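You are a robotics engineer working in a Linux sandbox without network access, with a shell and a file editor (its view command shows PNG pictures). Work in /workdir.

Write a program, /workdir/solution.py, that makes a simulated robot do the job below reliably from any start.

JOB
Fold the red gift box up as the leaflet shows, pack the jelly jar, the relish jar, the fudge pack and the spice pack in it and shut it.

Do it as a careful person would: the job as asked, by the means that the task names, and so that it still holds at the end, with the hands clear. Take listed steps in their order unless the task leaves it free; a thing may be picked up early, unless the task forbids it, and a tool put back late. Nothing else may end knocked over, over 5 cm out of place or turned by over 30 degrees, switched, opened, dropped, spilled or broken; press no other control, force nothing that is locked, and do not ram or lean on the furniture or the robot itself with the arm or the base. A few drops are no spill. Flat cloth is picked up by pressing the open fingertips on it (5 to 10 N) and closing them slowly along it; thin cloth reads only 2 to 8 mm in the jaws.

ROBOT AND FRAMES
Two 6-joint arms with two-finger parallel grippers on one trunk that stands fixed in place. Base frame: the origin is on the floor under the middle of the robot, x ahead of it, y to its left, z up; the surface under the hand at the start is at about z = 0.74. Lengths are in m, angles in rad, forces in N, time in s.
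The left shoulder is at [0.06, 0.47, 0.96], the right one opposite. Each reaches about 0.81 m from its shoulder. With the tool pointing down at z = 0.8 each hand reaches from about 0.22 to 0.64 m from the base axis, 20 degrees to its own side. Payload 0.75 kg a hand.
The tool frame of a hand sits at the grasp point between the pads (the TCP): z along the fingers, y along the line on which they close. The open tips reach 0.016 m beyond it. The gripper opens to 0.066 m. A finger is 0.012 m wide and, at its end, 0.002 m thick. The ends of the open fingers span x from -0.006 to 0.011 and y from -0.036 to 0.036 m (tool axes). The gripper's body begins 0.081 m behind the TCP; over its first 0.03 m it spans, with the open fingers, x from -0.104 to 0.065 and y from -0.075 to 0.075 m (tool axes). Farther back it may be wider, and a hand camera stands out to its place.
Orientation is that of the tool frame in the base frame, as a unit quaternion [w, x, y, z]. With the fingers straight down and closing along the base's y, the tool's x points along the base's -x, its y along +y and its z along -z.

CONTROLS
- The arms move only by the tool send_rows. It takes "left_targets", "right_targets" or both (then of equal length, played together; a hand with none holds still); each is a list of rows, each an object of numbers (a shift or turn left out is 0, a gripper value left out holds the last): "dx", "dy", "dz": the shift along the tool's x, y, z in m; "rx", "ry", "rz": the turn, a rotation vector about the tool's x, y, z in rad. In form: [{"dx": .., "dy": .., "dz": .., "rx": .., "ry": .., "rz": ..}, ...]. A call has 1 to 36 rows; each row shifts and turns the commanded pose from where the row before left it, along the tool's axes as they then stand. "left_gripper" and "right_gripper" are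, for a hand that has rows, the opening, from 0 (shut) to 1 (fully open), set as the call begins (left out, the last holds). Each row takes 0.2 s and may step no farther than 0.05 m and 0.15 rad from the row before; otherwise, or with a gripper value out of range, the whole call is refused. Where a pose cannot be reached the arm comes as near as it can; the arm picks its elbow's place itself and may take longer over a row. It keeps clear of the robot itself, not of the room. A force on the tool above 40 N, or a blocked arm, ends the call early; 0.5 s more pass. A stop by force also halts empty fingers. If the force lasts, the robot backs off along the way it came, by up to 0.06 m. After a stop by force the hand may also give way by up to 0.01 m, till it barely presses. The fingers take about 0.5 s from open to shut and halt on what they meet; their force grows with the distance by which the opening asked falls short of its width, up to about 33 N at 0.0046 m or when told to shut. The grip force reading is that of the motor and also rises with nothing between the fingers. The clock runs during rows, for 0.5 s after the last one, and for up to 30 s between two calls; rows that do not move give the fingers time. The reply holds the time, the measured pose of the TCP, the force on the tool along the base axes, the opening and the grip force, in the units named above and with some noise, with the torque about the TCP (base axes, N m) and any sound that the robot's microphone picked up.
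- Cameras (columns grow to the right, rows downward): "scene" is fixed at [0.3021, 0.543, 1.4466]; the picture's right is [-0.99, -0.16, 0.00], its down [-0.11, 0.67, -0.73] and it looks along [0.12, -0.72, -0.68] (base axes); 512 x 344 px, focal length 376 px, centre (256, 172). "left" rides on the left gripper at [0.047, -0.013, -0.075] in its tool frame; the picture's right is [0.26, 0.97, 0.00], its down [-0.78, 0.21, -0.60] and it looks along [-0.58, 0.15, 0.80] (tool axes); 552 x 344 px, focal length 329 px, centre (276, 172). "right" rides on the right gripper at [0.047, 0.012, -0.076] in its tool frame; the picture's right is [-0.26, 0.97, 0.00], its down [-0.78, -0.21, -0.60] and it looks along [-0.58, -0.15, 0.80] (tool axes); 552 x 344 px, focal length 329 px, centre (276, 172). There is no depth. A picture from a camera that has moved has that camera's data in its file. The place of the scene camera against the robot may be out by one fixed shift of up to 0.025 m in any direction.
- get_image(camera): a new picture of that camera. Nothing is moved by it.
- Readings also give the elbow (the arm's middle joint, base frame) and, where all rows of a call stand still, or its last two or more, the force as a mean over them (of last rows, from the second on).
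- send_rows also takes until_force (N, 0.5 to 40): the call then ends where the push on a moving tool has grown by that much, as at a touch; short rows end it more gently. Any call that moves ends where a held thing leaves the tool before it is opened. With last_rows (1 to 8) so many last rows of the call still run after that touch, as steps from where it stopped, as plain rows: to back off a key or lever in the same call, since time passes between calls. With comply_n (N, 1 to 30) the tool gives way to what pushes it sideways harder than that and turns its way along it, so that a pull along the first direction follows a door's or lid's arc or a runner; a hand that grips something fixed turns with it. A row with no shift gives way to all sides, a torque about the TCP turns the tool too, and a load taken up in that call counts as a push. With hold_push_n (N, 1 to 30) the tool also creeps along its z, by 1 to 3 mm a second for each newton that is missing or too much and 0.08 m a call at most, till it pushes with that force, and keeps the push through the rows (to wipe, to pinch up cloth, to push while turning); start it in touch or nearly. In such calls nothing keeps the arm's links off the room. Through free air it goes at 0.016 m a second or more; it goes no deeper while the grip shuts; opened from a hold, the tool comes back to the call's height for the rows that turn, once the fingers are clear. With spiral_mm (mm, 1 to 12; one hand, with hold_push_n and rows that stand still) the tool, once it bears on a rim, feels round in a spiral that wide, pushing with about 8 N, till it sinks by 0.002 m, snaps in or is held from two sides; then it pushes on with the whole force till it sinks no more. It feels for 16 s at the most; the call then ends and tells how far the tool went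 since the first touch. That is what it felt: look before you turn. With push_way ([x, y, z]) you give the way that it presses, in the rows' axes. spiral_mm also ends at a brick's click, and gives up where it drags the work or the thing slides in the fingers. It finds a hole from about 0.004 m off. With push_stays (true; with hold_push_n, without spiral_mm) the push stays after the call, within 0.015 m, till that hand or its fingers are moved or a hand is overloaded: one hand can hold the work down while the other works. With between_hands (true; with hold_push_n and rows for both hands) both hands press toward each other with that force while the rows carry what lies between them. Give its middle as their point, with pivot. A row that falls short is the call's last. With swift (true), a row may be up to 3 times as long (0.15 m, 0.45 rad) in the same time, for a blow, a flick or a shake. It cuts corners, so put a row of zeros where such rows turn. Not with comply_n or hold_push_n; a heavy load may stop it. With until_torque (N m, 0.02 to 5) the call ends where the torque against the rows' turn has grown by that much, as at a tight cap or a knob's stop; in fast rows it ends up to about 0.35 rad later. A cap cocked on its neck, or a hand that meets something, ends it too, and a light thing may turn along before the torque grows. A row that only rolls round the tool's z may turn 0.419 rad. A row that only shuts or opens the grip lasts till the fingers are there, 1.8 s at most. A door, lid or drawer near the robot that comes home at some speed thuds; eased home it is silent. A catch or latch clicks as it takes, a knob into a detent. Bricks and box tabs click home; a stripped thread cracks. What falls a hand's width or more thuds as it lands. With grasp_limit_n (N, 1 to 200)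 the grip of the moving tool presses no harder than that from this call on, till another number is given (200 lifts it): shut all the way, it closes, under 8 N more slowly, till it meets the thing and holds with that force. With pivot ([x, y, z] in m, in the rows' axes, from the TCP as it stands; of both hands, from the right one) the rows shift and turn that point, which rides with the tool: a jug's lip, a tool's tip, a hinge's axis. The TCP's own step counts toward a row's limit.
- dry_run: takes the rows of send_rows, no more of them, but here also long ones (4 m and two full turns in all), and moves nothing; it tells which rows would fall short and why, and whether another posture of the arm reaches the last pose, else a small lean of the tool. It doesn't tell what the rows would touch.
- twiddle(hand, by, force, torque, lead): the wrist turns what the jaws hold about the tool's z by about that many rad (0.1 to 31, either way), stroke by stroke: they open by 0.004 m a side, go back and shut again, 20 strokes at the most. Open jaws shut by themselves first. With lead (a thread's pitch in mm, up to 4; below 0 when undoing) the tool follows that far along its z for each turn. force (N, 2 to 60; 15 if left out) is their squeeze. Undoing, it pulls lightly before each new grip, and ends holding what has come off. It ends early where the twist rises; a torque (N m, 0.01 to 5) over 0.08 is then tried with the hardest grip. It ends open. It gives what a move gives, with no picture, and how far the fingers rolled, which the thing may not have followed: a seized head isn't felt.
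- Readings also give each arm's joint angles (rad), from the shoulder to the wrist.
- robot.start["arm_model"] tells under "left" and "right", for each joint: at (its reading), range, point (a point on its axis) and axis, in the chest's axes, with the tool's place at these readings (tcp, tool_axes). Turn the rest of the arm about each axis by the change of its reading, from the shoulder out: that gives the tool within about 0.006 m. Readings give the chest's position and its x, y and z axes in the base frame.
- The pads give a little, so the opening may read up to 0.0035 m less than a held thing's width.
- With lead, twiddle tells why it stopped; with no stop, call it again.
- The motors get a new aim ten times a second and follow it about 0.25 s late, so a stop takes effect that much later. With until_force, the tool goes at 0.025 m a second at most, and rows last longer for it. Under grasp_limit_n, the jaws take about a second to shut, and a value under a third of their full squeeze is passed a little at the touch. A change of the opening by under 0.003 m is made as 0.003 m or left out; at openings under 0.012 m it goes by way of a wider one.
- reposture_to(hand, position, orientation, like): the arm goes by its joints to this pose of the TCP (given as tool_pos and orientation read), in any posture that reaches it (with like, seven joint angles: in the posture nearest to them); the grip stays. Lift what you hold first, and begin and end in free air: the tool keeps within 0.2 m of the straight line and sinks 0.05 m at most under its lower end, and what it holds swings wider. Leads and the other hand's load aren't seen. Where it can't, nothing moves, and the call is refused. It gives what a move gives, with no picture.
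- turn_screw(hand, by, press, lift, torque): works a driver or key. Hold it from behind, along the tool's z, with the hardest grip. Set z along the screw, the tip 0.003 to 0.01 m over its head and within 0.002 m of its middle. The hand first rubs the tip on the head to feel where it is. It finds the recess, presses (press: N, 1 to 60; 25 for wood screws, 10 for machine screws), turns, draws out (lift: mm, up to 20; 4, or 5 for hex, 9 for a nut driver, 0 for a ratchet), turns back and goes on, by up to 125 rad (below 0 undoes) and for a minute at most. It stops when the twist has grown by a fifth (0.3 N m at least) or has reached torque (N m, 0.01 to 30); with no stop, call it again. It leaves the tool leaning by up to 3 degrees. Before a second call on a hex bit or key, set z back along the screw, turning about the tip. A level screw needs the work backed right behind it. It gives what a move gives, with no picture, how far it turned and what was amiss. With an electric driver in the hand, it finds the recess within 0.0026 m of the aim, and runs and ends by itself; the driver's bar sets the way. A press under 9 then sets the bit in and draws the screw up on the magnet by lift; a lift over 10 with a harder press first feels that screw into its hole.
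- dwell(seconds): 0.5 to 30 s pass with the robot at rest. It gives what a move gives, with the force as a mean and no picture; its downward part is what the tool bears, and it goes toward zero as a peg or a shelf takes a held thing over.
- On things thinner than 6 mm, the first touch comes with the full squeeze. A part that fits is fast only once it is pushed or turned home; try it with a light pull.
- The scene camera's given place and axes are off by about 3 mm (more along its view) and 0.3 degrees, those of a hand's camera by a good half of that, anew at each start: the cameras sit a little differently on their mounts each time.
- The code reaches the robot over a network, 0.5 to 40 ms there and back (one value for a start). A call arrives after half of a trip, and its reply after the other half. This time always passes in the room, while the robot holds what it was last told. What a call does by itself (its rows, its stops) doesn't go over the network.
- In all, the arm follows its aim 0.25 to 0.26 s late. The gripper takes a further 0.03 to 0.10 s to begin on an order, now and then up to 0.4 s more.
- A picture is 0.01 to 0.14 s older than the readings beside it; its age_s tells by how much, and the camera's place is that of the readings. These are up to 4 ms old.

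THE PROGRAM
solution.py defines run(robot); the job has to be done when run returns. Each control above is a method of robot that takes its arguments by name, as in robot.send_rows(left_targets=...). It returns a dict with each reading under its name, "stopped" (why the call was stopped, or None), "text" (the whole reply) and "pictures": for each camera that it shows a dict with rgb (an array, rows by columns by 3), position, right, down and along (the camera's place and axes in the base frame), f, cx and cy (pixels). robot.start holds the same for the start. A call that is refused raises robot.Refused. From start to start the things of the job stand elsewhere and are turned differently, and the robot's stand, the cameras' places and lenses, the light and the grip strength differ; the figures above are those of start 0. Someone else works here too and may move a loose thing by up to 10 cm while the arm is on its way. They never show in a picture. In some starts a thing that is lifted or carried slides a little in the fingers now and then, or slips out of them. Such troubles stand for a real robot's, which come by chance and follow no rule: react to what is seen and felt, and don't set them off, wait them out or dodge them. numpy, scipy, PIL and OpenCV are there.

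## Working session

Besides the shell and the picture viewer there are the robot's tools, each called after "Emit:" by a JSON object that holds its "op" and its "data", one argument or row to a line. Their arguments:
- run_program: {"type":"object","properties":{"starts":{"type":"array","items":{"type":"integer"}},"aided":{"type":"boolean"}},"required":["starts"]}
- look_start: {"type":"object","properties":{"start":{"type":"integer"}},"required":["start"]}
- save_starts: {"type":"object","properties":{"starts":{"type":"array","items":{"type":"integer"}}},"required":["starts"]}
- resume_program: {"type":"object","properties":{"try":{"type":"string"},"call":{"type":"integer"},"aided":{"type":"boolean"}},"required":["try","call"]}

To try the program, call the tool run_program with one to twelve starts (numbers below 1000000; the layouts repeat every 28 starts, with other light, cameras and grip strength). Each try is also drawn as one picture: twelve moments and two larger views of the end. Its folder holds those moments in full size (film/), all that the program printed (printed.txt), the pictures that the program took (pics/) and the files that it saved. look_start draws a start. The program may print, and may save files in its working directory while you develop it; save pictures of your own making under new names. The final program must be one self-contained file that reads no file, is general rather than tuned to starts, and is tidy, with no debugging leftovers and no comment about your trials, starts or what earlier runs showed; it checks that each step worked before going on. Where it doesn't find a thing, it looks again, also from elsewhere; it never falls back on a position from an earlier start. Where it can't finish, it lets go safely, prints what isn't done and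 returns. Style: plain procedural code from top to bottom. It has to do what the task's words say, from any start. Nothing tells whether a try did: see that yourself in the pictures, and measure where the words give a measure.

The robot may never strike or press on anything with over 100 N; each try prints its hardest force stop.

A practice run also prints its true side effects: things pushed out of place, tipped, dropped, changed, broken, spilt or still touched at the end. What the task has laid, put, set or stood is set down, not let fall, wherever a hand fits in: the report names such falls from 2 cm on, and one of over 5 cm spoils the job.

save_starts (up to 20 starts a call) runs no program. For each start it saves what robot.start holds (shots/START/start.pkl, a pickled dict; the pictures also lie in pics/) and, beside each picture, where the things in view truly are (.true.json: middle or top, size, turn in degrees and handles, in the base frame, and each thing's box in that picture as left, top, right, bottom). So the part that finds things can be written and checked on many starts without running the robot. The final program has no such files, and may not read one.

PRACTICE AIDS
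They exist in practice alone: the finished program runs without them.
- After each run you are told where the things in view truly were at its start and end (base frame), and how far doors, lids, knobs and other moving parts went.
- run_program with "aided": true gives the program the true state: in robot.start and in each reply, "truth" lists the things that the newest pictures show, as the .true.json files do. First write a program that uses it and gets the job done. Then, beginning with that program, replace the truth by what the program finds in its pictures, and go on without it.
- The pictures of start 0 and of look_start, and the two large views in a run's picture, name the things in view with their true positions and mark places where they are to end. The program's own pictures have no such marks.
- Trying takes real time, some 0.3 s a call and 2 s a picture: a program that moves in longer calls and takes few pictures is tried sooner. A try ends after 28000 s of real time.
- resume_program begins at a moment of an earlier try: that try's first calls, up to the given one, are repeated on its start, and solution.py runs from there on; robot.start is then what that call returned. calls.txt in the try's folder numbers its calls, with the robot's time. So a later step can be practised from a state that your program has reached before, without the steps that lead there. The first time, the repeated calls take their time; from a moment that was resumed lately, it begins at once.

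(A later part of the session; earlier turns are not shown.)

```bash
cd /workdir && cat src/e_items.py src/f_lid.py; cat src/z_dev.py; ls; ls tries 2>/dev/null | tail -15
```

```text
# ---------------------------------------------------------------- handling the jars and packs

PAD = np.array([0.0038, 0, 0.008])
SLOTS = {'jelly jar': (0.031, 0.031), 'relish jar': (0.031, -0.031), 'fudge pack': (-0.027, 0.03), 'spice pack': (-0.027, -0.03)}


def hand_for(name):
    return min(HANDS, key=lambda hand: bearing(hand, items[name]['place'])[1] - 0.08 * SIDE[hand] * np.sign(SLOTS[name][1]))


def item_grip(name, place, heading, tilt, back):
    """The pose that holds a thing standing at a place. The tool leans along the heading; its back is turned by `back`."""
    R = yawed(heading) @ lean('left', tilt, 0, back)
    return place + [0, 0, 0.022 if items[name]['size'][2] > 0.03 else 0.013] - R @ PAD, R


def eyeing(grip):
    """The pose from which the hand's camera has the thing of this grip in full view."""
    return raised(shifted(grip, grip[1] @ [0.025, 0, -0.06]), 0.012)


def opening_for(name):
    return min(FULL_GAP, items[name]['size'][1] + 0.022)


def box_points(placed):
    return np.vstack([EDGES[name][:, :3] @ placed[name][0].T + placed[name][1] for name in PANELS])


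def obstacles(name):
    """Points on all that a hand with this thing must keep clear of."""
    card = box_points(box_panels())
    points = [table['leaflet'], card[card[:, 2] > TABLE + 0.02]]
    for other, item in items.items():
        if other != name:
            top = grid(item['place'] + [0, 0, item['size'][2]], 0.036, 0.006)
            points.append(top[outside(item, top) < 0.002])
    return np.vstack(points)


def clearance(pose, opening, points):
    """Roughly how far the fingers and the gripper's body are from the nearest of some points."""
    x, y, z = ((points - pose[0]) @ pose[1]).T
    back = TIP[2] - z
    parts = ([-back, back - 0.1, np.abs(x - 0.002) - 0.007 - 0.33 * back, np.abs(y) - opening / 2 - 0.002 - np.minimum(0.4 * back, 0.026)],
             [0.09 - back, np.abs(x) - 0.036, np.abs(y) - 0.078],
             [0.09 - back, back - 0.12, np.abs(x - 0.048) - 0.018, np.abs(y) - 0.028],
             [0.112 - back, back - 0.17, np.abs(x + 0.07) - 0.04, np.abs(y) - 0.025])
    return min(np.max(part, 0).min() for part in parts)


def grip_merit(hand, name, place, heading, tilt, back, points):
    """The room round a grip, up to what is enough; None if it is out of reach."""
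    pose = item_grip(name, place, heading, tilt, back)
    for q in (posture(hand, other) for other in (raised(pose, 0.08), raised(eyeing(pose), 0.02), drawn_back(pose, -0.01))):
        if q is None or q[5] < 0.25 or abs(q[6]) > 2.85:
            return None
    return min([0.015] + [clearance(other, opening_for(name), points) for other in (pose, raised(pose, 0.04), raised(pose, 0.08), eyeing(pose))])


def best_grip(hand, name, place, yaw, tilts, back):
    """(merit, heading, tilt) of the best grip of a thing at a place; None if there is none. With no yaw, any heading will do."""
    points, straight, found = obstacles(name), bearing(hand, place)[0] + SIDE[hand] * 25, []
    if yaw is None:
        headings = [straight + SIDE[hand] * more for more in (0, 20, -20, 40, -40, 60, 80)]
    else:
        headings = [straight + (yaw - straight + 90) % 180 - 90 + more for more in ((0, 180) if back else (0, 12, -12))]
    for tilt in tilts:
        for heading in headings:
            merit = grip_merit(hand, name, place, heading, tilt, back, points)
            if merit is not None:
                found.append((merit - 0.0002 * len(found), heading, tilt))
                if merit > 0.012:
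                    return found[-1]
    return max(found, default=None)


def grip_in_place(hand, name, tilts, back):
    return best_grip(hand, name, items[name]['place'], None if items[name]['round'] else items[name]['yaw'], tilts, back)


def seek_item(robot, name):
    """Finds a thing that is not where it was thought to be, looking from one place after another."""
    views = []
    for count, places in enumerate((SEARCH[3:0:-1], SEARCH[:1] + SEARCH[4:])):
        views += views_from(robot, places) + [take_view(robot, 'scene')]
        found = locate(views, name, items[name]['place'], 0.55 if count else 0.15)
        say('  sought %s %s' % (name, found and found['place']))  #dev
        if found:
            items[name] = found
            return
    raise Stuck(f'the {name} is not to be found')


def see_item(robot, hand, name, around, span=0.035):
    views = [take_view(robot, hand)]
    return best_match(name, [match(views, name, around, span, tipped) for tipped in stances(name)])


def wide_of_box(hand, pose):
    """The pose, moved out so far that the hand can pass the lid and its wings if they stand."""
    return shifted(pose, [-0.01, SIDE[hand] * max(0, 0.27 - SIDE[hand] * pose[0][1]) * (box['angles']['back'] > 45), 0])


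def reach_over(robot, hand, pose, opening):
    """Takes the empty hand to a pose over the table."""
    if arm[OTHER[hand]]['goal'][0][0] > 0.45:
        go_back(robot, OTHER[hand])
    travel(robot, {hand: wide_of_box(hand, raised(pose, 0.02))}, {hand: opening}, 0.10)
    move(robot, hand, [pose] * 2)


def go_back(robot, hand):
    travel(robot, {hand: wide_of_box(hand, raised(arm[hand]['goal'], 0.01))})
    go_home(robot, hand, 0.11)


def holds(hand):
    return 0.015 < gap(hand) < 0.052


def pick(robot, hand, name, heading, tilt, back):
    """Looks at the thing from close above and takes it. True if it is in the hand; else its place is found anew."""
    item = items[name]
    above = eyeing(item_grip(name, item['place'], heading, tilt, back))
    reach_over(robot, hand, above, opening_for(name))
    seen = see_item(robot, hand, name, item['place'])
    if seen:
        items[name], twist = seen, 0 if seen['round'] else (seen['yaw'] - item['yaw'] + 90) % 180 - 90
        grip = item_grip(name, seen['place'], heading + twist, tilt, back)
        if np.linalg.norm(seen['place'] - item['place']) > 0.015 or seen['tipped'] != item['tipped'] or abs(twist) > 12 or posture(hand, grip) is None:
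            return False
        move(robot, hand, [raised(grip, 0.04), grip, grip], step=0.012)
        if true_pose(hand)[0][2] < grip[0][2] + 0.008:
            move(robot, hand, [grip] * 5, 0, grasp_limit_n=18)
            say('  took ' + name, hand)  #dev
            if holds(hand):
                return True
        move(robot, hand, [grip] * 2 + [above], FULL_GAP, grasp_limit_n=200)
    go_back(robot, hand)
    seek_item(robot, name)
    return False


def carry(robot, hand, poses):
    return drive(robot, {hand: poses}, carrying=True) and holds(hand)


def set_down(robot, hand, pose, height):
    """Lowers the held thing until it stands, lets it go and rises. True if it was held to the last."""
    move(robot, hand, [raised(pose, 0.012)], step=0.015)
    move(robot, hand, [pose, pose], step=0.004)
    say('  down', hand)  #dev
    pose, held = arm[hand]['goal'], holds(hand)
    move(robot, hand, [pose] * 3, max(gap(hand), 0.035) + 0.009, grasp_limit_n=200)
    move(robot, hand, [raised(pose, height)], step=0.015)
    anchor(hand)
    return held


def recover(robot, hand, name):
    """After a carry that was stopped: puts down what is still held, and finds the thing again."""
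    if holds(hand):
        p, R = arm[hand]['goal']
        set_down(robot, hand, (np.array([p[0], p[1], TABLE + 0.03]), R), 0.09)
    move(robot, hand, [arm[hand]['goal']], FULL_GAP, grasp_limit_n=200)
    go_back(robot, hand)
    seek_item(robot, name)


def draw_nearer(robot, hand, name):
    """Slides a thing that can't be gripped where it lies nearer, under the pressed fingertips."""
    top = items[name]['place'] + [0, 0, items[name]['size'][2]]
    pull = 0.06 * unit([0.3, SIDE[hand] * table[hand][0], top[2]] - top)
    reach_over(robot, hand, raised(fingertips_on(hand, top), 0.04), 0)
    move(robot, hand, [fingertips_on(hand, top)] * 3, step=0.008, push=DOWN * 4)
    move(robot, hand, [fingertips_on(hand, top + pull)] * 2, step=0.008, push=DOWN * 5)
    move(robot, hand, [raised(arm[hand]['goal'], 0.07)], FULL_GAP, 0.015)
    say('  drew ' + name, hand)  #dev
    go_back(robot, hand)
    seek_item(robot, name)


def shift_item(robot, hand, name, spot):
    """Stands a thing on another spot of the table, or at least gets nearer to doing so."""
    for tilt in (5, 12, 19, 26, 33):
        start, end = grip_in_place(hand, name, [tilt], 0), best_grip(hand, name, spot, None, [tilt], 0)
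        if start and end and (min(start[0], end[0]) > 0.003 or tilt == 33):
            break
    else:
        draw_nearer(robot, hand, name)
        return
    if not pick(robot, hand, name, start[1], tilt, 0):
        return
    lifted, pose = raised(arm[hand]['goal'], 0.05), item_grip(name, spot, end[1], tilt, 0)
    if not carry(robot, hand, through(hand, [lifted, wide_of_box(hand, lifted), raised(pose, 0.05)], 0.025)):
        recover(robot, hand, name)
        return
    set_down(robot, hand, pose, 0.045)
    move(robot, hand, [eyeing(pose)] * 2)
    items[name] = see_item(robot, hand, name, spot) or dict(items[name], place=spot, yaw=end[1])


def room_from_work(name, spots):
    """How far a thing at each of these spots is from where the blank and the hands will sweep the table, and from behind the box."""
    x, w = spots[:, 0], np.abs(spots[:, 1])
    swept = np.vstack([box_points(placements(box['origin'] + (FLAT_PLACE - box['origin']) * share, yawed((1 - share) * box_yaw()), {}))
                       for share in np.linspace(0, 1, 9)])
    rooms = [np.maximum(x - (0.565 if 'jar' in name else 0.545), w - 0.305), np.maximum(x - 0.46, w - 0.40), w - 0.16,
             cKDTree(swept).query(spots)[0] - 0.005]
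    return np.min(rooms, 0) - (0.025 if 'jar' in name else 0.035)


def parking_spot(hand, name):
    """A spot out of the way that is on the table, within reach and clear of the leaflet and the other things."""
    spots = grid(np.array([0.55, SIDE[hand] * 0.32, TABLE]), 0.13, 0.005).reshape(-1, 3)
    w, distance, (used, edge) = np.abs(spots[:, 1]), bearing(hand, spots)[1], table[hand]
    rooms = [room_from_work(name, spots), 2 * (edge - 0.025 - w), 0.66 - distance, cKDTree(table['leaflet']).query(spots)[0] - 0.05]
    rooms += [np.linalg.norm(spots - item['place'], axis=1) - 0.068 for other, item in items.items() if other != name]
    merit = np.minimum(np.min(rooms, 0), 0.008) - 0.02 * np.maximum(w - used, 0) - 0.01 * distance
    return spots[merit.argmax()]


def clear_table(robot):
    """Stands the jars and packs out of the way of the folding."""
    for _ in range(14):
        in_the_way = [name for name in items if room_from_work(name, items[name]['place'][None])[0] < -0.006]
        if not in_the_way:
            return
        name = max(in_the_way, key=lambda name: items[name]['place'][0])
        hand = hand_for(name)
        shift_item(robot, hand, name, parking_spot(hand, name))
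    raise Stuck('the things cannot be put out of the way')


def in_the_box(place):
    return (np.abs(box['axes'].T @ (place - box['origin']))[:2] < [0.058, 0.085]).all()


def put_in(robot, hand, name, tilt):
    """Carries the held thing round to its slot in the box and sets it down there."""
    slot = box['origin'] + box['axes'] @ [*SLOTS[name], CARD]
    pose = item_grip(name, slot, box_yaw() + SIDE[hand] * 4 * ('jar' in name), tilt, 180)
    above, lifted = raised(pose, 0.08), raised(arm[hand]['goal'], 0.05)
    aside = np.array([0.40, SIDE[hand] * 0.26, lifted[0][2]]), lifted[1]
    beside = shifted(above, box_way(hand, [-0.02, 0.15, 0]))
    if not (carry(robot, hand, through(hand, [lifted, wide_of_box(hand, lifted), aside], 0.025)) and carry(robot, hand, swing(hand, beside) + [beside])):
        recover(robot, hand, name)
        return
    expected = slot + beside[0] - pose[0] + true_pose(hand)[0] - beside[0]
    held = see_item(robot, hand, name, expected, 0.02)
    if held:
        pose = shifted(pose, box['axes'][:, 0] * (box['axes'][:, 0] @ (expected - held['place'])))
    say('  in hand %s' % (held and np.round((held['place'] - expected) * 1000, 1),))  #dev
    if not carry(robot, hand, through(hand, [shifted(raised(pose, 0.08), box_way(hand, [-0.01, 0, 0])), raised(pose, 0.08)], 0.025)):
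        recover(robot, hand, name)
        return
    placed = set_down(robot, hand, pose, 0.08)
    seen = see_item(robot, hand, name, slot)
    move(robot, hand, [beside])
    if seen or placed:
        items[name] = seen or dict(items[name], place=slot, yaw=box_yaw())
    else:
        seek_item(robot, name)


def pack(robot, name):
    """Packs one thing. The hand holds it with the camera ahead, so that the hand's back clears the lid."""
    tilt = 28 if 'jar' in name else 4
    for _ in range(7):
        if in_the_box(items[name]['place']):
            return
        hand = hand_for(name)
        grip = grip_in_place(hand, name, [tilt], 180)
        if not grip or grip[0] < 0.002:
            shift_item(robot, hand, name, np.array([0.42, SIDE[hand] * 0.225, TABLE]))
        elif pick(robot, hand, name, grip[1], tilt, 180):
            put_in(robot, hand, name, tilt)
    if not in_the_box(items[name]['place']):
        raise Stuck(f'the {name} cannot be packed')


def pack_all(robot):
    for name in SIZES:
        square_up(robot, WORK_PLACE, on_wall, 1.7)
        pack(robot, name)
        find_box(robot)
        mark(name)  #dev


# ---------------------------------------------------------------- the lid

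# Rows of: the lid's angle, the tuck flap's angle, how far from its crease a finger pushes the flap, and the finger gap.
CLOSING = [(15, 68, 0.043, 0.057), (32, 84, 0.043, 0.057), (43, 104, 0.043, 0.057), (50, 124, 0.043, 0.05), (58, 128, 0.041, 0.047),
           (66, 122, 0.034, 0.047), (73, 111, 0.025, 0.051), (79, 98, 0.016, 0.055)]


def tuck_grip(hand, lid, tuck):
    R, shift = box_panels(lid=lid, tuck=tuck)['tuck'][:2]
    return at_tip(R @ [0.296, SIDE[hand] * 0.063, CARD / 2] + shift, R @ axes_from([-cos(65), -SIDE[hand] * sin(65), 0], [0, 0, SIDE[hand]]))


def hold_tuck(robot, hand):
    """Pinches the flat tuck flap, which holds the lid for the other hand."""
    take_hold(robot, hand, lambda: tuck_grip(hand, 0, 0), 0.06, 0.05, 0.2)


def fold_wing(robot, hand):
    """Sweeps a wing of the lid round with the shut fingers, far enough for it to stay square; again if the box gave way."""
    name, angles = hand + ' wing', np.linspace(-30, 148, 17)
    for _ in range(4):
        poses = [in_box(hand, (0.064 - 0.045 * sin(a), 0.087 + 0.045 * cos(a), 0.135), lean(hand, np.interp(a, [40, 110], [0, 30]), 60, 90)) for a in angles]
        pushes = [np.interp(a, [-10, 20, 100, 148], [0, 3, 3, 1]) * box_way(hand, [-cos(a), -sin(a), 0]) for a in angles]
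        box['angles'][name], origin = 88, box['origin']
        sweep(robot, hand, poses, shifted(poses[0], box_way(hand, [0, 0.06, 0.03])), 0.15, pushes)
        go_home(robot, hand, 0.15)
        if look(robot, [hand], name)[name] > 72 and np.linalg.norm(box['origin'] - origin) < 0.009:
            return
    if box['angles'][name] <= 72:
        raise Stuck(f'the {hand} wing does not stay in')


def hold_wall(robot, hand):
    press(robot, {hand: on_wall(hand)}, {hand: 0.05}, 0.12, 14)


def crease_tuck(robot, hand):
    """Bends the pinched tuck flap square to the lid and lets it go."""
    moving(lambda s: dict(box['angles'], lid=-8 * s, tuck=98 * s))  #dev
    move(robot, hand, [tuck_grip(hand, -8 * s, 98 * s) for s in np.linspace(0, 1, 16)[1:]])
    wait(robot, SETTING / 2)
    snap(robot, 'scene'); say('  bent', hand)  #dev
    moving(lambda s: dict(box['angles'], lid=-8 + 8 * s, tuck=98 - 38 * s))  #dev
    move(robot, hand, [tuck_grip(hand, -8 + 8 * s, 98 - 38 * s) for s in np.linspace(0, 1, 6)[1:]])
    box['angles'].update(lid=0, tuck=56)
    let_go(robot, hand, 0.06)
    go_home(robot, hand, 0.2)
    if look(robot, [hand], 'tuck')['tuck'] < 30:
        raise Stuck('the tuck flap does not stay bent')


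def lid_point(name, u, lid, tuck=0):
    """A point of the outer face of the lid or the tuck flap, in the box frame."""
    R, shift = placements(np.zeros(3), np.eye(3), {'back': 90, 'lid': lid, 'tuck': tuck})[name][:2]
    return R @ [u, 0, 0] + shift


def across_lid(hand, ahead, inward):
    return turn([0, np.radians(-ahead), 0]) @ lean(hand, 0, inward, -90)


def over_corner(hand, lid, tuck, radius, opening):
    """The pose with the near fingertip on the tuck flap, so far from its crease, and the far one on the lid or above it."""
    near = lid_point('tuck', 0.2536 + radius, lid, tuck)
    far = min((lid_point('lid', u, lid) for u in np.arange(0.17, 0.24, 0.0005)), key=lambda p: abs(np.linalg.norm(p - near) - opening))
    ahead = max(10, np.degrees(np.arctan2(far[2] - near[2], far[0] - near[0])))
    return in_box(hand, near, across_lid(hand, ahead, np.interp(lid, [0, 55], [24, 12])), opening / 2)


def tuck_in(robot, hand):
    """One finger pushes the tuck flap round and in behind the front wall, the other presses the lid down."""
    lid, tuck = np.clip(box['angles']['lid'], 0, 56), np.clip(box['angles']['tuck'], 30, 64)
    path = np.array([(lid, tuck, *CLOSING[0][2:])] + [(max(lid - 6, row[0]), *row[1:]) for row in CLOSING])
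    travel(robot, {hand: raised(over_corner(hand, *path[0]), 0.025)}, {hand: path[0, 3]}, 0.26)
    for a, b in zip(path, path[1:]):
        moving(lambda s: dict(box['angles'], lid=a[0] + s * (b[0] - a[0]), tuck=a[1] + s * (b[1] - a[1])))  #dev
        move(robot, hand, [over_corner(hand, *(a + (b - a) * s)) for s in (0.25, 0.5, 0.75, 1)], b[3], 0.01)
        snap(robot, 'scene'); say('  at %d %d' % tuple(b[:2]), hand, b[3] / 2)  #dev
    on_lid = [in_box(hand, lid_point('lid', 0.205, angle), across_lid(hand, ahead, 12), -path[-1, 3] / 2) for angle, ahead in ((83, 0), (86, -5), (90, -5))]
    box['angles'].update(lid=90, tuck=90)
    move(robot, hand, on_lid, step=0.006)
    move(robot, hand, on_lid[-1:] * 4, push=DOWN * 9)
    snap(robot, 'scene'); say('  pressed', hand, -0.0275)  #dev
    wait(robot, SETTING / 4)
    move(robot, hand, [raised(on_lid[-1], 0.09)], step=0.012)
    go_home(robot, hand, 0.17)


def shut_lid(robot):
    """Steps 6 and 7 of the leaflet."""
    square_up(robot, WORK_PLACE, on_wall)
    hold_tuck(robot, 'left')
    fold_wing(robot, 'right')
    let_go(robot, 'left', 0.09)
    find_box(robot)
    hold_tuck(robot, 'right')
    fold_wing(robot, 'left')
    mark('wings')  #dev
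    hold_wall(robot, 'left')
    crease_tuck(robot, 'right')
    mark('creased')  #dev
    for _ in range(4):
        tuck_in(robot, 'right')
        let_go(robot, 'left', 0.06, 0.05)
        if find_box(robot, 'lid', 'tuck')['lid'] > 82 and box['angles']['tuck'] > 75:
            return
        hold_wall(robot, 'left')
    raise Stuck('the lid does not stay shut')


# ---------------------------------------------------------------- the job

def withdraw(robot):
    """Lets go of everything and takes both hands clear."""
    for hand in HANDS:
        if not arm[hand]['push'].any():
            restart_from_reading(hand)
        if arm[hand]['goal'][0][2] < TABLE + 0.17 or gap(hand) < 0.01:
            let_go(robot, hand, 0.07, max(0.03, gap(hand) + 0.01))
    for hand in HANDS:
        go_home(robot, hand)


def run(robot):
    steps = [('find the box, the jars and the packs', survey), ('make room on the table', clear_table), ('fold the box', fold_tray),
             ('pack the jars and the packs', pack_all), ('shut the lid', shut_lid)]
    set_up(robot)
    for done, (_, step) in enumerate(steps):
        try:
            step(robot)
            mark('step%d' % done)  #dev
        except (Stuck, robot.Refused) as trouble:
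            print(f'Stopped: {trouble}. Not done: ' + '; '.join(words for words, _ in steps[done:]) + '.')
            try:
                withdraw(robot)
            except (Stuck, robot.Refused) as further:
                print(f'The hands are not quite clear: {further}.')
            return
    print('The box is folded, packed and shut.')

# ================= development wrapper
import pickle, base64, time, copy, traceback, collections
np.set_printoptions(precision=4, suppress=True, linewidth=200)
TRUTH, DEV = {}, dict(calls=0, clock=0, seen=[], log=[], moves=[], marks={}, text=[], skip=None, bias=(np.zeros(3), np.eye(3)), fix=False)
SHORT = {'red gift box': 'floor', 'front wall': 'front', 'back wall': 'back', 'tuck flap': 'tuck'}
def short(n):
    n = n.replace('red gift box ', ''); n = SHORT.get(n, n)
    return n.replace('outer wall', 'outer').replace('inner wall', 'inner').replace('wall top', 'top').replace('lid wing', 'wing')
def abbr(n): return ''.join(w[0] for w in n.split()) if ' ' in n else n
def out(*a): DEV['text'].append(' '.join(map(str, a)))
def note(r):
    t = r.get('truth') or []
    if isinstance(t, dict): t = t['things']
    for x in t: TRUTH[short(x['name'])] = x
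    DEV['seen'] = [short(x['name']) for x in t]
    DEV['clock'] = r.get('clock', DEV['clock'])
def mind(): return copy.deepcopy(dict(arm=arm, box=box, items=items, table=table, wood=wood, scene_error=scene_error, truth=TRUTH, bias=DEV['bias'], calls=DEV['calls']))
def recall(m):
    for k in ('arm', 'box', 'items', 'table', 'wood'): globals()[k].clear(); globals()[k].update(copy.deepcopy(m[k]))
    scene_error[:] = m['scene_error']; DEV.update(calls=m['calls'], bias=m['bias']); TRUTH.update(m['truth'])
class Spy:
    def __init__(self, robot):
        self.robot = robot; self.start = robot.start; self.Refused = robot.Refused; note(robot.start)
    def __getattr__(self, name):
        def call(**k):
            r = getattr(self.robot, name)(**k); DEV['calls'] += 1; note(r)
            if name == 'get_image':
                DEV['log'].append(dict(mind(), n=DEV['calls'], cam=k['camera'], pic=dict(r['pictures'][k['camera']], rgb=cv2.imencode('.png', r['pictures'][k['camera']]['rgb'])[1]), seen=list(DEV['seen']), by=[f.name for f in traceback.extract_stack()[-7:-1]]))
            else:
                DEV['moves'].append(dict(n=DEV['calls'], r={a: b for a, b in r.items() if a not in ('pictures', 'truth', 'text')}, cmd={h: copy.deepcopy(arm[h]['command']) for h in HANDS}, goal={h: copy.deepcopy(arm[h]['goal']) for h in HANDS}, way={h: arm[h]['way'].copy() for h in HANDS}, off={h: arm[h]['offsets'].copy() for h in HANDS}))
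                extra = [l for l in r['text'].split('\n') if not l.startswith(('left_', 'right_', 'chest', 'clock', 'left joints', 'right joints', 'stops so far'))]
                if extra and name != 'dwell': out('   ! call', DEV['calls'], [f.name for f in traceback.extract_stack()[-5:-2]], str(extra)[:200])
            return r
        return call
def tip_in_box(hand, finger=0.0):
    p, R = true_pose(hand)
    side = SIDE[hand]
    return box['axes'].T @ (p + R @ (TIP + [0, side * finger, 0]) - box['origin']) * [1, side, 1]
def state():
    b = TRUTH.get('floor')
    if not b: return '~ ' + ' '.join('%s=%.0f' % (abbr(n), a) for n, a in box['angles'].items() if abs(a) > 2)
    s = ' '.join('%s=%.0f%s' % (abbr(n), TRUTH[n]['now'], '' if n in DEV['seen'] else '?') for n in PANELS if n in TRUTH and abs(TRUTH[n].get('now', 0)) > 1.5 and not (abs(TRUTH[n]['now'] - 90) < 2.6 and n.split()[-1] in ('ear', 'outer', 'front', 'back')) and not (n.split()[-1] in ('top', 'inner') and box['angles'].get('left outer', 0) > 85))
    return s + ' | %.0f %.0f %.0f y%.0f t%s%s' % (*np.array(b['centre']) * 1000, b['yaw'] + 90, b['tilt'], '' if 'floor' in DEV['seen'] else '?')
def say(label, hand=None, finger=0.0):
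    if not DEV['skip']: out('%d %.0fs' % (DEV['calls'], DEV['clock']), label, *([np.round(tip_in_box(hand, finger) * 1000, 1), 'g%.1f' % (gap(hand) * 1000), np.round(arm[hand]['reading']['wrist_force'])] if hand else []), state())
def truth_box():
    b = TRUTH['floor']; yaw = (b['yaw'] + 180) % 180 - 90
    return np.array([*b['centre'][:2], TABLE]), yawed(yaw)
def box_error():
    o, B = truth_box(); d, t = DEV['bias']
    return np.r_[(box['origin'] - o - d)[:2] * 1000, np.degrees(turn_between(t @ B, box['axes'])[2])]
def cheat():
    o, B = truth_box(); d, turned = DEV['bias']
    box.update(origin=o + d, axes=turned @ B); box['angles'].update({n: TRUTH[n].get('now', 0) for n in CREASES if n in TRUTH})
def mark(name):
    if DEV['skip']:
        if name == DEV['skip']:
            DEV['skip'] = None; start = DEV['start']
            recall(min(pickle.loads(base64.b64decode(RESUME)), key=lambda m: sum(np.abs(np.array(m['arm'][h]['reading']['joint angles']) - start[h + '_joint angles']).sum() for h in HANDS if h + '_joint angles' in start)))
        return
    DEV['marks'][name] = mind(); say('== ' + name)
def moving(f): pass
def snap(robot, *cams):
    for c in cams:
        if DEV.get('snaps', True): robot.get_image(camera=c)
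def skippable(name):
    f = globals()[name]
    globals()[name] = lambda *a, **k: collections.defaultdict(lambda: 90) if DEV['skip'] else f(*a, **k)
def watched(name):
    f = globals()[name]
    def g(robot, *a):
        doubtful = [x for x in a if isinstance(x, str) and x in CREASES]
        try: return f(robot, *a)
        finally:
            if 'floor' in TRUTH:
                e = box_error(); d = {n: box['angles'].get(n, 0) - TRUTH[n].get('now', 0) for n in CREASES if n in TRUTH}
                bad = np.abs(e[:2]).max() > 4 or abs(e[2]) > 2.5 or any(abs(d.get(n, 0)) > 12 for n in doubtful)
                out('   %s %d %s share %.2f err' % ('BAD' if bad else 'see', DEV['calls'], name, DEV.get('share', 0)), np.round(e, 1), ' '.join('%s%s%+.0f' % ('*' * (n in doubtful), abbr(n), x) for n, x in d.items() if abs(x) > 6 or n in doubtful))
                if bad and DEV['fix']: cheat()
            else: out('   see %d %s share %.2f' % (DEV['calls'], name, DEV.get('share', 0)), np.round(box['origin'][:2] * 1000), '%.1f' % box_yaw(), ' '.join('%s=%.0f' % (abbr(n), box['angles'][n]) for n in doubtful))
    globals()[name] = g
def item_error(name, it):
    t = TRUTH[name]
    return np.round(np.r_[(it['place'] - DEV['bias'][0] - t['centre'])[:2] * 1000, 0 if 'jar' in name else (it['yaw'] - t['yaw'] + 90) % 180 - 90], 1)
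_measure, _survey, _see_item, _run = measure, survey, see_item, run
def measure(*a):
    DEV['share'] = _measure(*a); return DEV['share']
def survey(robot):
    t = time.process_time(); _survey(robot)
    if 'floor' in TRUTH:
        o, B = truth_box(); DEV['bias'] = box['origin'] - o, box['axes'] @ B.T
        out('bias', np.round(DEV['bias'][0] * 1000, 1), np.degrees(turn_between(B, box['axes'])[2]).round(2), 'cpu %.1f' % (time.process_time() - t), 'items', *[item_error(n, items[n]) for n in SIZES])
    out('table', np.round(table['left'], 3), np.round(table['right'], 3), 'leaflet', np.round(table['leaflet'][table['leaflet'][:, 0].argmin()], 3), 'scene', np.round(scene_error * 1000, 1))
    for h in HANDS: out('   ', np.round(arm[h]['offsets'][JOINTS] * 1000), np.round(arm[h]['mount'] * 1000, 1))
def see_item(robot, hand, name, *a):
    r = _see_item(robot, hand, name, *a)
    out('   item %d %s %.2f' % (DEV['calls'], name, DEV['score']), r and (item_error(name, r) if name in TRUTH else np.round(r['place'], 3)), *([np.round(np.array(TRUTH[name]['centre']) * 1000), TRUTH[name].get('tilt')] if name in TRUTH else []))
    return r
for _n in ('look', 'find_box'): watched(_n)
for _n in 'set_up survey clear_table find_box square_up fold_wall fold_ears let_go raise_side go_home look hold_back lean_back_wall lock_side seat_side roll_side pack hold_tuck fold_wing hold_wall crease_tuck'.split(): skippable(_n)
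def run(robot):
    robot = Spy(robot); DEV.update(skip=FROM, start=robot.start)
    try:
        _run(robot)
    except Exception:
        out(traceback.format_exc()); print(traceback.format_exc()[-400:])
    finally:
        say('END')
        pickle.dump(DEV['marks'], open('marks.pkl', 'wb')); pickle.dump(DEV['moves'], open('moves.pkl', 'wb')); pickle.dump(robot.start, open('start.pkl', 'wb'))
        pickle.dump(DEV['log'], open('log.pkl', 'wb')); open('dev.txt', 'w').write('\n'.join(DEV['text']) + '\n')
dev
exp
old
pics
runs
shots
solution.py
src
start0
v
```

```bash
cd /workdir && ls runs | tail -14; d=$(ls -d runs/075*104*); ls $d; ls $d/pics | tr '\n' ' '; ls $d/film; cat $d/printed.txt; sed -n 195,275p $d/calls.txt | cut -c1-150
```

```text
074_start69
074_start70
074_start71
075_start100
075_start101
075_start102
075_start103
075_start104
075_start105
075_start106
075_start107
075_start108
075_start109
076_start104
calls.txt
film
film.png
pics
printed.txt
solution.py
000_left.json 000_left.png 000_right.json 000_right.png 000_scene.json 000_scene.png 002_left.json 002_left.png 003_right.json 003_right.png 005_left.json 005_left.png 006_right.json 006_right.png 009_left.json 009_left.png 010_right.json 010_right.png 012_left.json 012_left.png 013_right.json 013_right.png 016_left.json 016_left.png 017_right.json 017_right.png 019_left.json 019_left.png 020_right.json 020_right.png 023_left.json 023_left.png 024_right.json 024_right.png 025_scene.json 025_scene.png 027_left.json 027_left.png 028_right.json 028_right.png 030_left.json 030_left.png 031_right.json 031_right.png 034_left.json 034_left.png 035_right.json 035_right.png 037_left.json 037_left.png 038_right.json 038_right.png 039_scene.json 039_scene.png 043_right.json 043_right.png 054_right.json 054_right.png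 058_right.json 058_right.png 070_right.json 070_right.png 078_left.json 078_left.png 090_left.json 090_left.png 093_left.json 093_left.png 094_right.json 094_right.png 096_scene.json 096_scene.png 099_scene.json 099_scene.png 105_left.json 105_left.png 106_right.json 106_right.png 107_scene.json 107_scene.png 112_scene.json 112_scene.png 113_left.json 113_left.png 121_scene.json 121_scene.png 122_left.json 122_left.png 142_left.json 142_left.png 143_right.json 143_right.png 144_scene.json 144_scene.png 147_scene.json 147_scene.png 152_left.json 152_left.png 153_right.json 153_right.png 154_scene.json 154_scene.png 158_scene.json 158_scene.png 159_right.json 159_right.png 166_scene.json 166_scene.png 167_right.json 167_right.png 186_left.json 186_left.png 187_right.json 187_right.png 188_scene.json 188_scene.png 193_scene.json 193_scene.png 194_left.json 194_left.png 210_scene.json 210_scene.png 211_left.json 211_left.png 216_left.json 216_left.png 217_right.json 217_right.png 218_scene.json 218_scene.png 223_scene.json 223_scene.png 224_right.json 224_right.png 240_scene.json 240_scene.png 241_right.json 241_right.png 243_scene.json 243_scene.png 244_right.json 244_right.png 249_scene.json 249_scene.png 250_right.json 250_right.png 256_scene.json 256_scene.png 257_right.json 257_right.png 263_scene.json 263_scene.png 264_left.json 264_left.png 265_right.json 265_right.png 270_scene.json 270_scene.png 271_right.json 271_right.png 00_0s.png
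01_30s.png
02_67s.png
03_105s.png
04_135s.png
05_185s.png
06_229s.png
07_326s.png
08_403s.png
09_441s.png
10_489s.png
11_567s.png
Stopped: the tabs of the right wall do not click home. Not done: fold the box; pack the jars and the packs; shut the lid.
195 360.8 s send_rows
196 361.9 s send_rows
197 365.9 s send_rows
198 378.4 s dwell
199 380.5 s send_rows
200 381.6 s send_rows
201 385.8 s send_rows
202 386.9 s send_rows
203 391.0 s send_rows
204 403.5 s dwell
205 405.2 s send_rows
206 406.1 s send_rows
207 412.1 s send_rows
208 412.1 s get_image
209 412.1 s get_image
210 416.2 s send_rows
211 416.3 s get_image
212 416.3 s get_image
213 417.7 s send_rows
214 419.4 s send_rows
215 422.1 s send_rows
216 423.9 s send_rows
217 423.9 s get_image
218 423.9 s get_image
219 426.6 s send_rows
220 428.7 s send_rows
221 432.0 s send_rows
222 438.5 s dwell
223 441.5 s send_rows
224 441.5 s get_image
225 441.5 s get_image
226 444.7 s send_rows
227 445.7 s send_rows
228 447.2 s send_rows
229 448.1 s send_rows
230 453.3 s send_rows
231 453.3 s get_image
232 453.4 s get_image
233 453.4 s get_image
234 457.2 s send_rows
235 459.1 s send_rows
236 460.4 s send_rows
237 462.2 s send_rows
238 462.2 s get_image
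239 462.2 s get_image
240 464.2 s send_rows
241 468.2 s send_rows
242 469.9 s send_rows
243 471.7 s send_rows
244 472.7 s send_rows
245 473.6 s send_rows
246 474.5 s send_rows
247 476.4 s send_rows
248 477.6 s send_rows
249 479.1 s send_rows
250 482.3 s send_rows
251 484.5 s send_rows
252 485.8 s send_rows
253 489.0 s send_rows
254 491.2 s send_rows
255 492.5 s send_rows
256 495.7 s send_rows
257 497.1 s send_rows
258 498.4 s send_rows
259 501.6 s send_rows
260 503.3 s send_rows
261 504.6 s send_rows
262 507.8 s send_rows
263 510.0 s send_rows
264 511.4 s send_rows
265 514.5 s send_rows
266 515.8 s send_rows
267 517.1 s send_rows
268 520.3 s send_rows
269 522.0 s send_rows
270 523.4 s send_rows
271 526.5 s send_rows
272 528.2 s send_rows
273 529.6 s send_rows
274 532.7 s send_rows
275 534.0 s send_rows
```

```bash
cd /workdir && cat /tmp/x3.py; cat dev/rep.py; cat dev/mk.py; ls dev
```

```text
import sys,cv2,numpy as np
from PIL import Image
d=sys.argv[1]; ims=[]
for n in sys.argv[2:]:
    im=np.array(Image.open(f'runs/{d}/pics/{n}.png').convert('RGB')); im=np.uint8(255*(im/255)**.7)
    im=cv2.resize(im,(480,300)); cv2.putText(im,n,(3,12),0,.45,(0,255,255)); ims.append(im)
ims+=[ims[0]*0]*(-len(ims)%3)
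Image.fromarray(np.vstack([np.hstack(ims[i:i+3]) for i in range(0,len(ims),3)])).save('v/a.png')
"""Replays logged pictures through the vision code."""
import sys,glob,pickle,copy,time,numpy as np,cv2
from PIL import Image
exec(''.join(open(f).read() for f in sorted(glob.glob('/workdir/src/*.py'))))
np.set_printoptions(precision=2,suppress=True,linewidth=200)
out=print
class Rep:
    def __init__(s,run):
        s.d=sorted(glob.glob('/workdir/runs/'+run))[-1]; s.n=int(s.d.split('start')[-1]); s.L=pickle.load(open(s.d+'/log.pkl','rb'))
        s.start=pickle.load(open(s.d+'/start.pkl','rb')); s.i=0; TRUTH.clear()
    def get_image(s,camera=None):
        l=s.L[s.i]; s.i+=1; assert camera==l['cam'],(camera,l['cam'])
        for h in HANDS:
            arm[h]['reading']=copy.deepcopy(l['arm'][h]['reading'])
        TRUTH.update(l['truth']); DEV['seen']=l['seen']
        return {'pictures':{camera:dict(l['pic'],rgb=cv2.imdecode(l['pic']['rgb'],1))}}
    def view(s,i): s.i=i; return take_view(s,s.L[i]['cam'])
    def index(s,call): return [l['n'] for l in s.L].index(call)
    def at(s,call,count=1):
        """the mind before the count pictures that end with this call, and those views"""
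        i=s.index(call); recall(s.L[i-count+1]); return [s.view(k) for k in range(i-count+1,i+1)]
    def survey(s):
        global travel,anchor,map_table
        travel=lambda *a,**k:True; anchor=lambda h:None; m=map_table
        def keep(v): s.views=v; m(v)
        map_table=keep; set_up(s); scene_error[:]=0; wood.clear(); s.i=0; note(s.start)
        try: survey(s)
        finally: map_table=m
        return s.views
def overlay(view,placed=None):
    im=np.uint8(255*(np.clip(view['rgb'],0,255)/255)**.7); im[view['clear']<.5]//=2; im[view['clear']<.5,2]+=60
    pts,px,nr,pn=rim(view,placed or box_panels())
    for x,y in px: im[int(round(y)),int(round(x))]=(0,255,255)
    return cv2.copyMakeBorder(im,0,0,0,552-im.shape[1],cv2.BORDER_CONSTANT)
def sheet(ims,cols=3,f='a'):
    ims=ims+[ims[0]*0]*(-len(ims)%cols); Image.fromarray(np.vstack([np.hstack(ims[i:i+cols]) for i in range(0,len(ims),cols)])).save('/workdir/v/%s.png'%f)
import sys, glob, pickle, base64, re
# mk.py final | mk.py dev [mark run ...]   (env EXTRA: code appended)
import os
files=sorted(glob.glob('/workdir/src/*.py'))
if sys.argv[1]=='final':
    src=''.join(open(f).read() for f in files if 'z_dev' not in f)
    open('/workdir/solution.py','w').write(''.join(l for l in src.splitlines(True) if not l.rstrip().endswith('#dev')))
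    sys.exit()
src=''.join(open(f).read() for f in files); blob=None
if len(sys.argv)>2:
    ms=[]
    for pre in sys.argv[3:]:
        for d in sorted(glob.glob(f'/workdir/runs/{pre}*')):
            m=pickle.load(open(d+'/marks.pkl','rb')).get(sys.argv[2])
            if m: ms.append(m); print('resume',d.split('/')[-1],m['calls'])
    blob=base64.b64encode(pickle.dumps(ms)).decode()
open('/workdir/solution.py','w').write(src+'\nRESUME = %r\nFROM = %r\n'%(blob,sys.argv[2] if blob else None)+os.environ.get('EXTRA','')+'\n')
os.system('python3 /workdir/dev/chk.py')
cal1.py
cal2.py
cal3.py
cal4.py
cal5.py
chk.py
design.py
e10.py
e11.py
e12.py
e13.py
e14.py
e15.py
e2.py
e3.py
e4.py
e5.py
e6.py
e7.py
e8.py
e9.py
ed.py
exp.py
geo.py
kin.py
lay.py
lk.py
mk.py
mk.sh
mock.py
mock2.py
model.py
mont.py
rect.py
rep.py
top.py
vis.py
```

```bash
cd /workdir && python3 /tmp/x3.py 075_start104 256_scene 263_scene 270_scene 257_right 265_right 271_right 241_right 264_left 211_left
```

```text
(no output)
```

View /workdir/v/a.png

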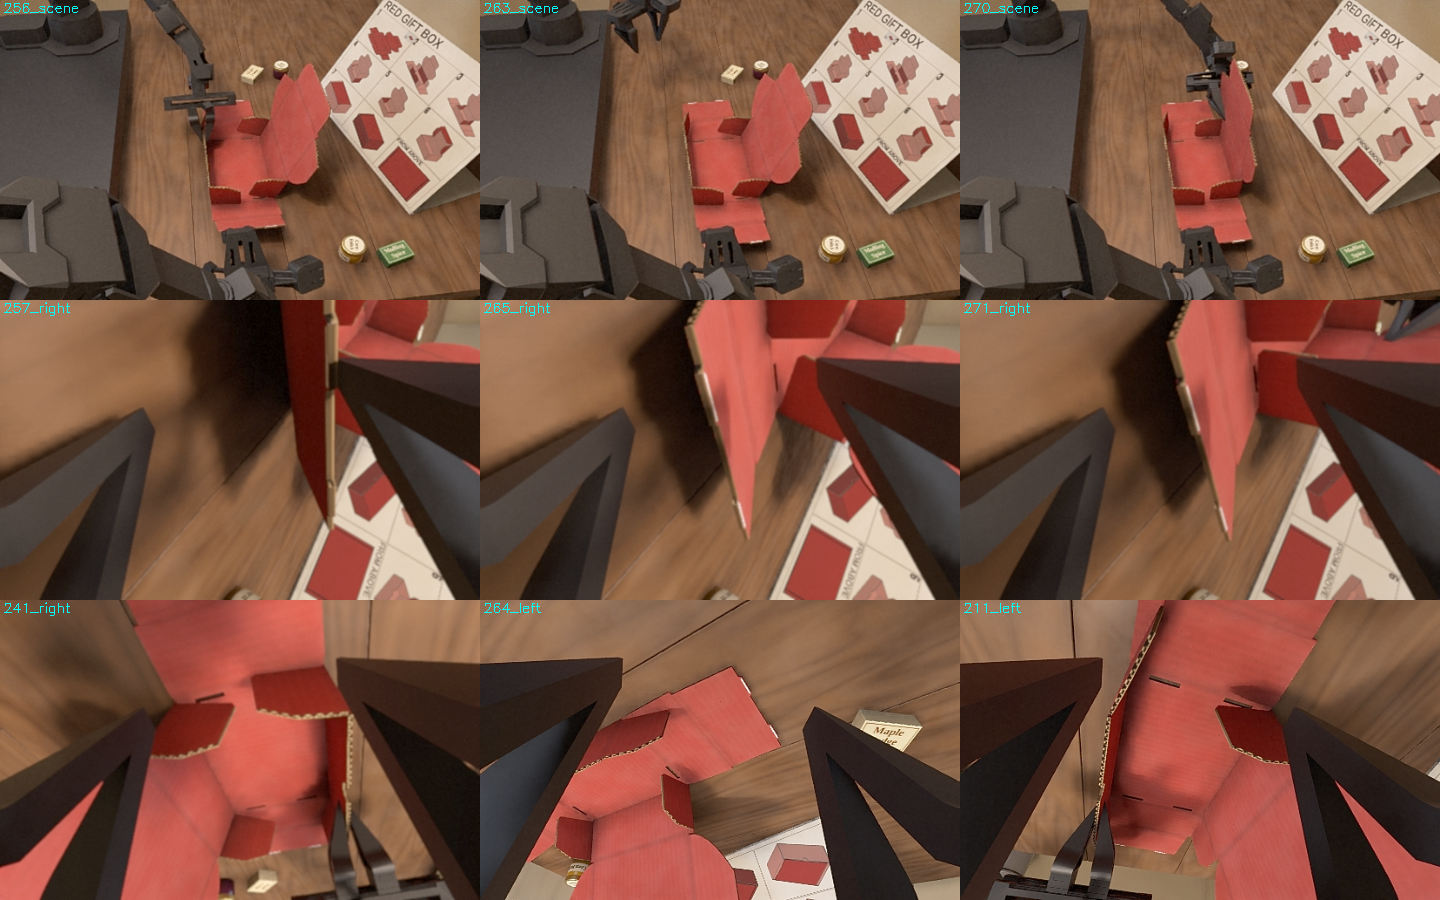

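```bash
cd /workdir && for d in runs/07[2346]_*; do [ -f $d/dev.txt ] && echo "$(basename $d) $(grep -E '== (router|held|louter)' $d/dev.txt | grep -oE '== [a-z]+|[rl]o=[0-9]+\??|[rl]i=-?[0-9]+' | tr '\n' ' ') | $(grep -oE '\*[rl]o[+-][0-9]+ .*' $d/dev.txt | head -3 | grep -oE '\*[rl][oi][+-][0-9]+' | tr '\n' ' ')"; done
```

```text
072_start13 == router ro=29 ri=5 == held ro=30 ri=5 == louter lo=34? ri=97  | *ro+1 *ri+3 *lo+0 *li-2 *lo+1 *ro+3 
072_start18 == router ro=33 == held ro=33 == louter lo=33 ri=96  | *ro+0 *ri-1 *lo+1 *li-1 *lo+2 *ro+1 
072_start23 == router ro=34 == held ro=33 == louter lo=34 ri=97  | *ro+0 *ri-2 *lo+1 *li-2 *lo+0 *ro+1 
072_start25 == router ro=29 ri=2 == held ro=30 ri=2 == louter lo=33 ri=96  | *ro+2 *ri+2 *lo-0 *li-1 *lo+1 *ro-0 
072_start34 == router ro=28 ri=12 == held ro=29 ri=12 == louter lo=28 li=5 ri=98  | *ro+0 *ri-2 *lo+3 *li+1 *lo+1 *ro+0 
072_start36 == router ro=34 == held ro=34 == louter lo=73? li=5 ri=97  | *ro-0 *ri-1 *lo-42 *li-1 *lo+2 *ro+0 
072_start38 == router ro=29 ri=12 == held ro=30 ri=12 == louter lo=32 li=2 ri=98  | *ro+0 *ri-4 *lo+1 *li-2 *lo+0 *ro+2 
072_start40 == router ro=29 ri=12 == held ro=29 ri=12 == louter lo=28 li=7 ri=100  | *ro+2 *ri-4 *lo+1 *li+1 *lo+1 *ro+1 
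072_start52 == router ro=28 ri=7 == held ro=29 ri=7 == louter lo=29 li=11 ri=96  | *ro+0 *ri+3 *lo+1 *li-4 *lo+1 *ro+0 
072_start7 == router ro=29 ri=6 == held ro=30 ri=6 == louter lo=34 ri=96  | *ro+1 *ri-2 *lo+0 *li-1 *lo+1 *ro+3 
073_start40 == router ro=30 ri=3 == held ro=31 ri=3 == louter lo=34 ri=98  | *ro+1 *ri+3 *lo+0 *li-1 *lo+2 *ro+1 
073_start56 == router ro=28 ri=8 == held ro=29 ri=8 == louter lo=31 li=6 ri=99  | *ro+0 *ri+1 *lo+0 *li-2 *lo+2 *ro+1 
073_start57 == router ro=33 == held ro=33 == louter lo=27? li=4 ri=97  | *ro-1 *ri+1 *lo+3 *li+1 *lo+0 *ro+4 
073_start58 == router ro=28 ri=10 == held ro=29 ri=10 == louter lo=79? ri=96  | *ro+1 *ri-3 *lo-47 *li+1 *lo+3 *ro+2 
073_start59 == router ro=28 ri=6 == held ro=29 ri=6 == louter lo=32 ri=98  | *ro+3 *ri+0 *lo+0 *li+0 *lo-0 *ro+2 
073_start60 == router ro=29 ri=10 == held ro=30 ri=10 == louter lo=33 ri=98  | *ro+1 *ri-4 *lo+0 *li-0 *lo+2 *ro+2 
073_start61  | 
073_start62  | 
073_start63 == router ro=35 ri=-2 == held ro=34 ri=-2 == louter lo=29 li=5 ri=96  | *ro+2 *ri-4 *lo+1 *li+1 *lo+3 *ro+1 
073_start64  | 
074_start61 == router ro=30 ri=8 == held ro=31 ri=8 == louter lo=32 ri=98  | *ro+2 *ri-4 *lo+0 *li-1 *lo+3 *ro+3 
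074_start62 == router ro=29 ri=10 == held ro=30 ri=10 == louter lo=30 li=6 ri=97  | *ro+1 *ri-4 *lo-0 *li+1 *lo+1 *ro+1 
074_start64 == router ro=34 == held ro=33 == louter lo=33 ri=96  | *ro-1 *ri+0 *lo+1 *li-2 *lo+1 *ro+4 
074_start65 == router ro=28 ri=7 == held ro=28 ri=7 == louter lo=33 ri=96  | *ro+3 *ri-1 *lo+1 *li-3 *lo+2 *ro+2 
074_start66 == router ro=28 ri=13 == held ro=28 ri=13 == louter lo=28 li=2 ri=98  | *ro+0 *ri-3 *lo+1 *li+5 *lo+1 *ro+3 
074_start67 == router ro=28 ri=5 == held ro=29 ri=5 == louter lo=33 ri=97  | *ro+2 *ri+1 *lo+1 *li-3 *lo+2 *ro+1 
074_start68 == router ro=29 ri=11 == held ro=30 ri=11 == louter lo=32? ri=96  | *ro+0 *ri-4 *lo+1 *li+1 *lo+0 *ro+0 
074_start69 == router ro=29 ri=10 == held ro=30 ri=10 == louter lo=33 ri=96  | *ro+1 *ri-3 *lo+1 *li-2 *lo+1 *ro+2 
074_start70 == router ro=30 ri=8 == held ro=31 ri=8 == louter lo=31 li=4 ri=97  | *ro+1 *ri-1 *lo-0 *li+0 *lo+1 *ro+1 
074_start71 == router ro=28 ri=6 == held ro=29 ri=6 == louter lo=31 li=4 ri=95  | *ro+2 *ri+1 *lo+1 *li-1 *lo-0 *ro+1 
076_start104 == router ro=28 ri=7 == held ro=28 ri=7 == louter lo=30 ri=97  | *ro+2 *ri+0 *lo-0 *li+5 *lo+3 *ro+1 
```

```bash
cd /workdir && sed -n '/== front/,/== rolled/p' runs/076_start104/dev.txt | cut -c1-190; python3 /tmp/x3.py 075_start104 188_scene 193_scene 210_scene 186_left 194_left 211_left 218_scene 216_left 224_right
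```

```text
164 267s == front back=78? lfe=-12 lbe=6? rfe=7 | 420 9 741 y-1 t0
167 276s   pinch [-64.5  47.   38.8] g1.8 [-6. -7.  5.] back=77 lfe=-12 lbe=6? rfe=7 | 421 9 742 y-1 t0
   see 170 look share 0.82 err [ 0.3 -2.   0.9] lfe+11
175 302s   over [40.  56.3 25.2] g0.0 [-5.  3.  4.] back=71 lfe=-12 lbe=147 rfe=7 | 421 9 742 y-1 t0
182 328s   over [-34.5  60.1  26.7] g0.0 [ 2.  0. -1.] back=71 lfe=156 lbe=87 rfe=7 | 421 9 742 y-1 t0
   see 187 look share 0.84 err [ 0.6 -2.6  0.6] *lfe-10 *lbe+3
   see 194 find_box share 0.82 err [-0.7 -2.1  0.6] lfe-10
194 345s == lears back=71? lfe=94 lbe=87 rfe=7 | 422 9 741 y-1 t0
197 353s   pinch [-65.5  46.1  40.1] g1.8 [-4.  5.  4.] back=71 lfe=94 lbe=87 rfe=7 | 422 9 742 y-1 t0
   see 200 look share 0.78 err [ 0.6 -2.9  0.8] lfe-10
205 379s   over [43.6 57.2 26.5] g0.0 [-4. -3.  4.] back=70 lfe=94 lbe=87 rfe=7 rbe=148 | 422 9 742 y0 t0
212 404s   over [-30.7  60.1  25.3] g0.0 [ 0. -1.  1.] back=70 lfe=94 lbe=87 rfe=146 | 422 9 742 y0 t0
   see 217 look share 0.83 err [ 0.5 -3.3 -0.2] lfe-9 *rfe+3 *rbe+2
217 413s == rears back=70? lfe=94 lbe=87 rfe=87 | 422 9 742 y0 t0
   see 220 look share 0.73 err [ 1.   0.2 -0.1] lfe-9
222 420s   butt [-43.  233.5  -0.9] g66.0 [-12. -19.  10.] back=70 lfe=94 lbe=87 rfe=87? | 422 10 742 y-1 t0
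224 423s   up [-39.3 208.4  53.7] g66.0 [-12. -12.   5.] back=70? lfe=94 lbe=87 rfe=87 rt=22 ri=30 | 423 11 741 y0 t0
   see 227 look share 0.72 err [ 0.9 -0.4  0.6] lfe-9 *ri+3
232 440s   up [-30.5 104.9  43. ] g66.0 [-6. -8.  4.] back=70? lfe=94 lbe=87 ro=80 rt=7 ri=10 | 423 11 742 y0 t0
   see 235 look share 0.73 err [0.2 0.9 0.5] lfe-9 *ro+2 *ri+0
235 443s == router back=70 lfe=94 lbe=87 rfe=87 ro=28 rt=4 ri=7 | 423 11 742 y0 t0
240 448s   let go [-54.6  77.8  90.8] g40.0 [ 7. -8. -4.] back=70? lfe=94 lbe=87 rfe=87 ro=28 rt=4 ri=7 | 425 12 741 y1 t0
   see 245 look share 0.83 err [-0.8 -1.8  0. ] *back+1 lfe-9
248 462s   pinch [89.6 67.7 73.9] g1.8 [-12.   4.   5.] back=70 lfe=93 lbe=87 rfe=87 ro=28 rt=4 ri=7 | 424 11 742 y1 t0
   see 251 look share 0.62 err [-0.9 -0.5  0.2] lfe-9
251 464s == held back=84 lid=3 lfe=93 lbe=87 rfe=87? ro=28 rt=4 ri=7 | 423 12 742 y2 t0
252 466s   under [-33.4 218.1  56.9] g66.0 [-8. -2.  6.] back=84 lid=3 lfe=93 lbe=87 rfe=87? ro=33 rt=4 ri=7 | 423 12 742 y2 t0
254 470s   over [-34.4 115.9 117. ] g66.0 [-8. -6.  3.] back=85 lid=3 lfe=93? lbe=87 ro=72 rt=10 ri=13 | 423 12 742 y2 t0
256 471s   over [-33.9  77.   97.5] g66.0 [-8. -8.  6.] back=85 lid=3 lfe=93? lbe=87 rt=17 ri=20 | 423 12 741 y2 t0
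258 473s   over [-32.6  53.5  69.3] g66.0 [-6. -8.  5.] back=85 lid=3 lfe=93? lbe=87 rt=65 ri=26 | 423 12 741 y2 t0
260 474s   down 202 [-31.7  51.5  52.4] g54.0 [-7. -9.  4.] back=85 lid=3 lfe=93? lbe=87 rt=86 ri=26 | 423 12 741 y2 t0
262 475s   down 225 [-28.6  57.2  35.2] g40.0 [-6. -9.  5.] back=85 lid=2 lfe=93? lbe=87 rt=94 ri=42 | 422 12 741 y1 t0
264 476s   down 248 [-28.8  70.5  22.4] g26.2 [-7. -7.  5.] back=86 lid=2 lfe=93? lbe=87 rt=98 ri=62 | 424 14 741 y1 t0
265 478s == rolled lid=2 lfe=93? lbe=87 rt=98 ri=62 | 423 14 741 y2 t0
```

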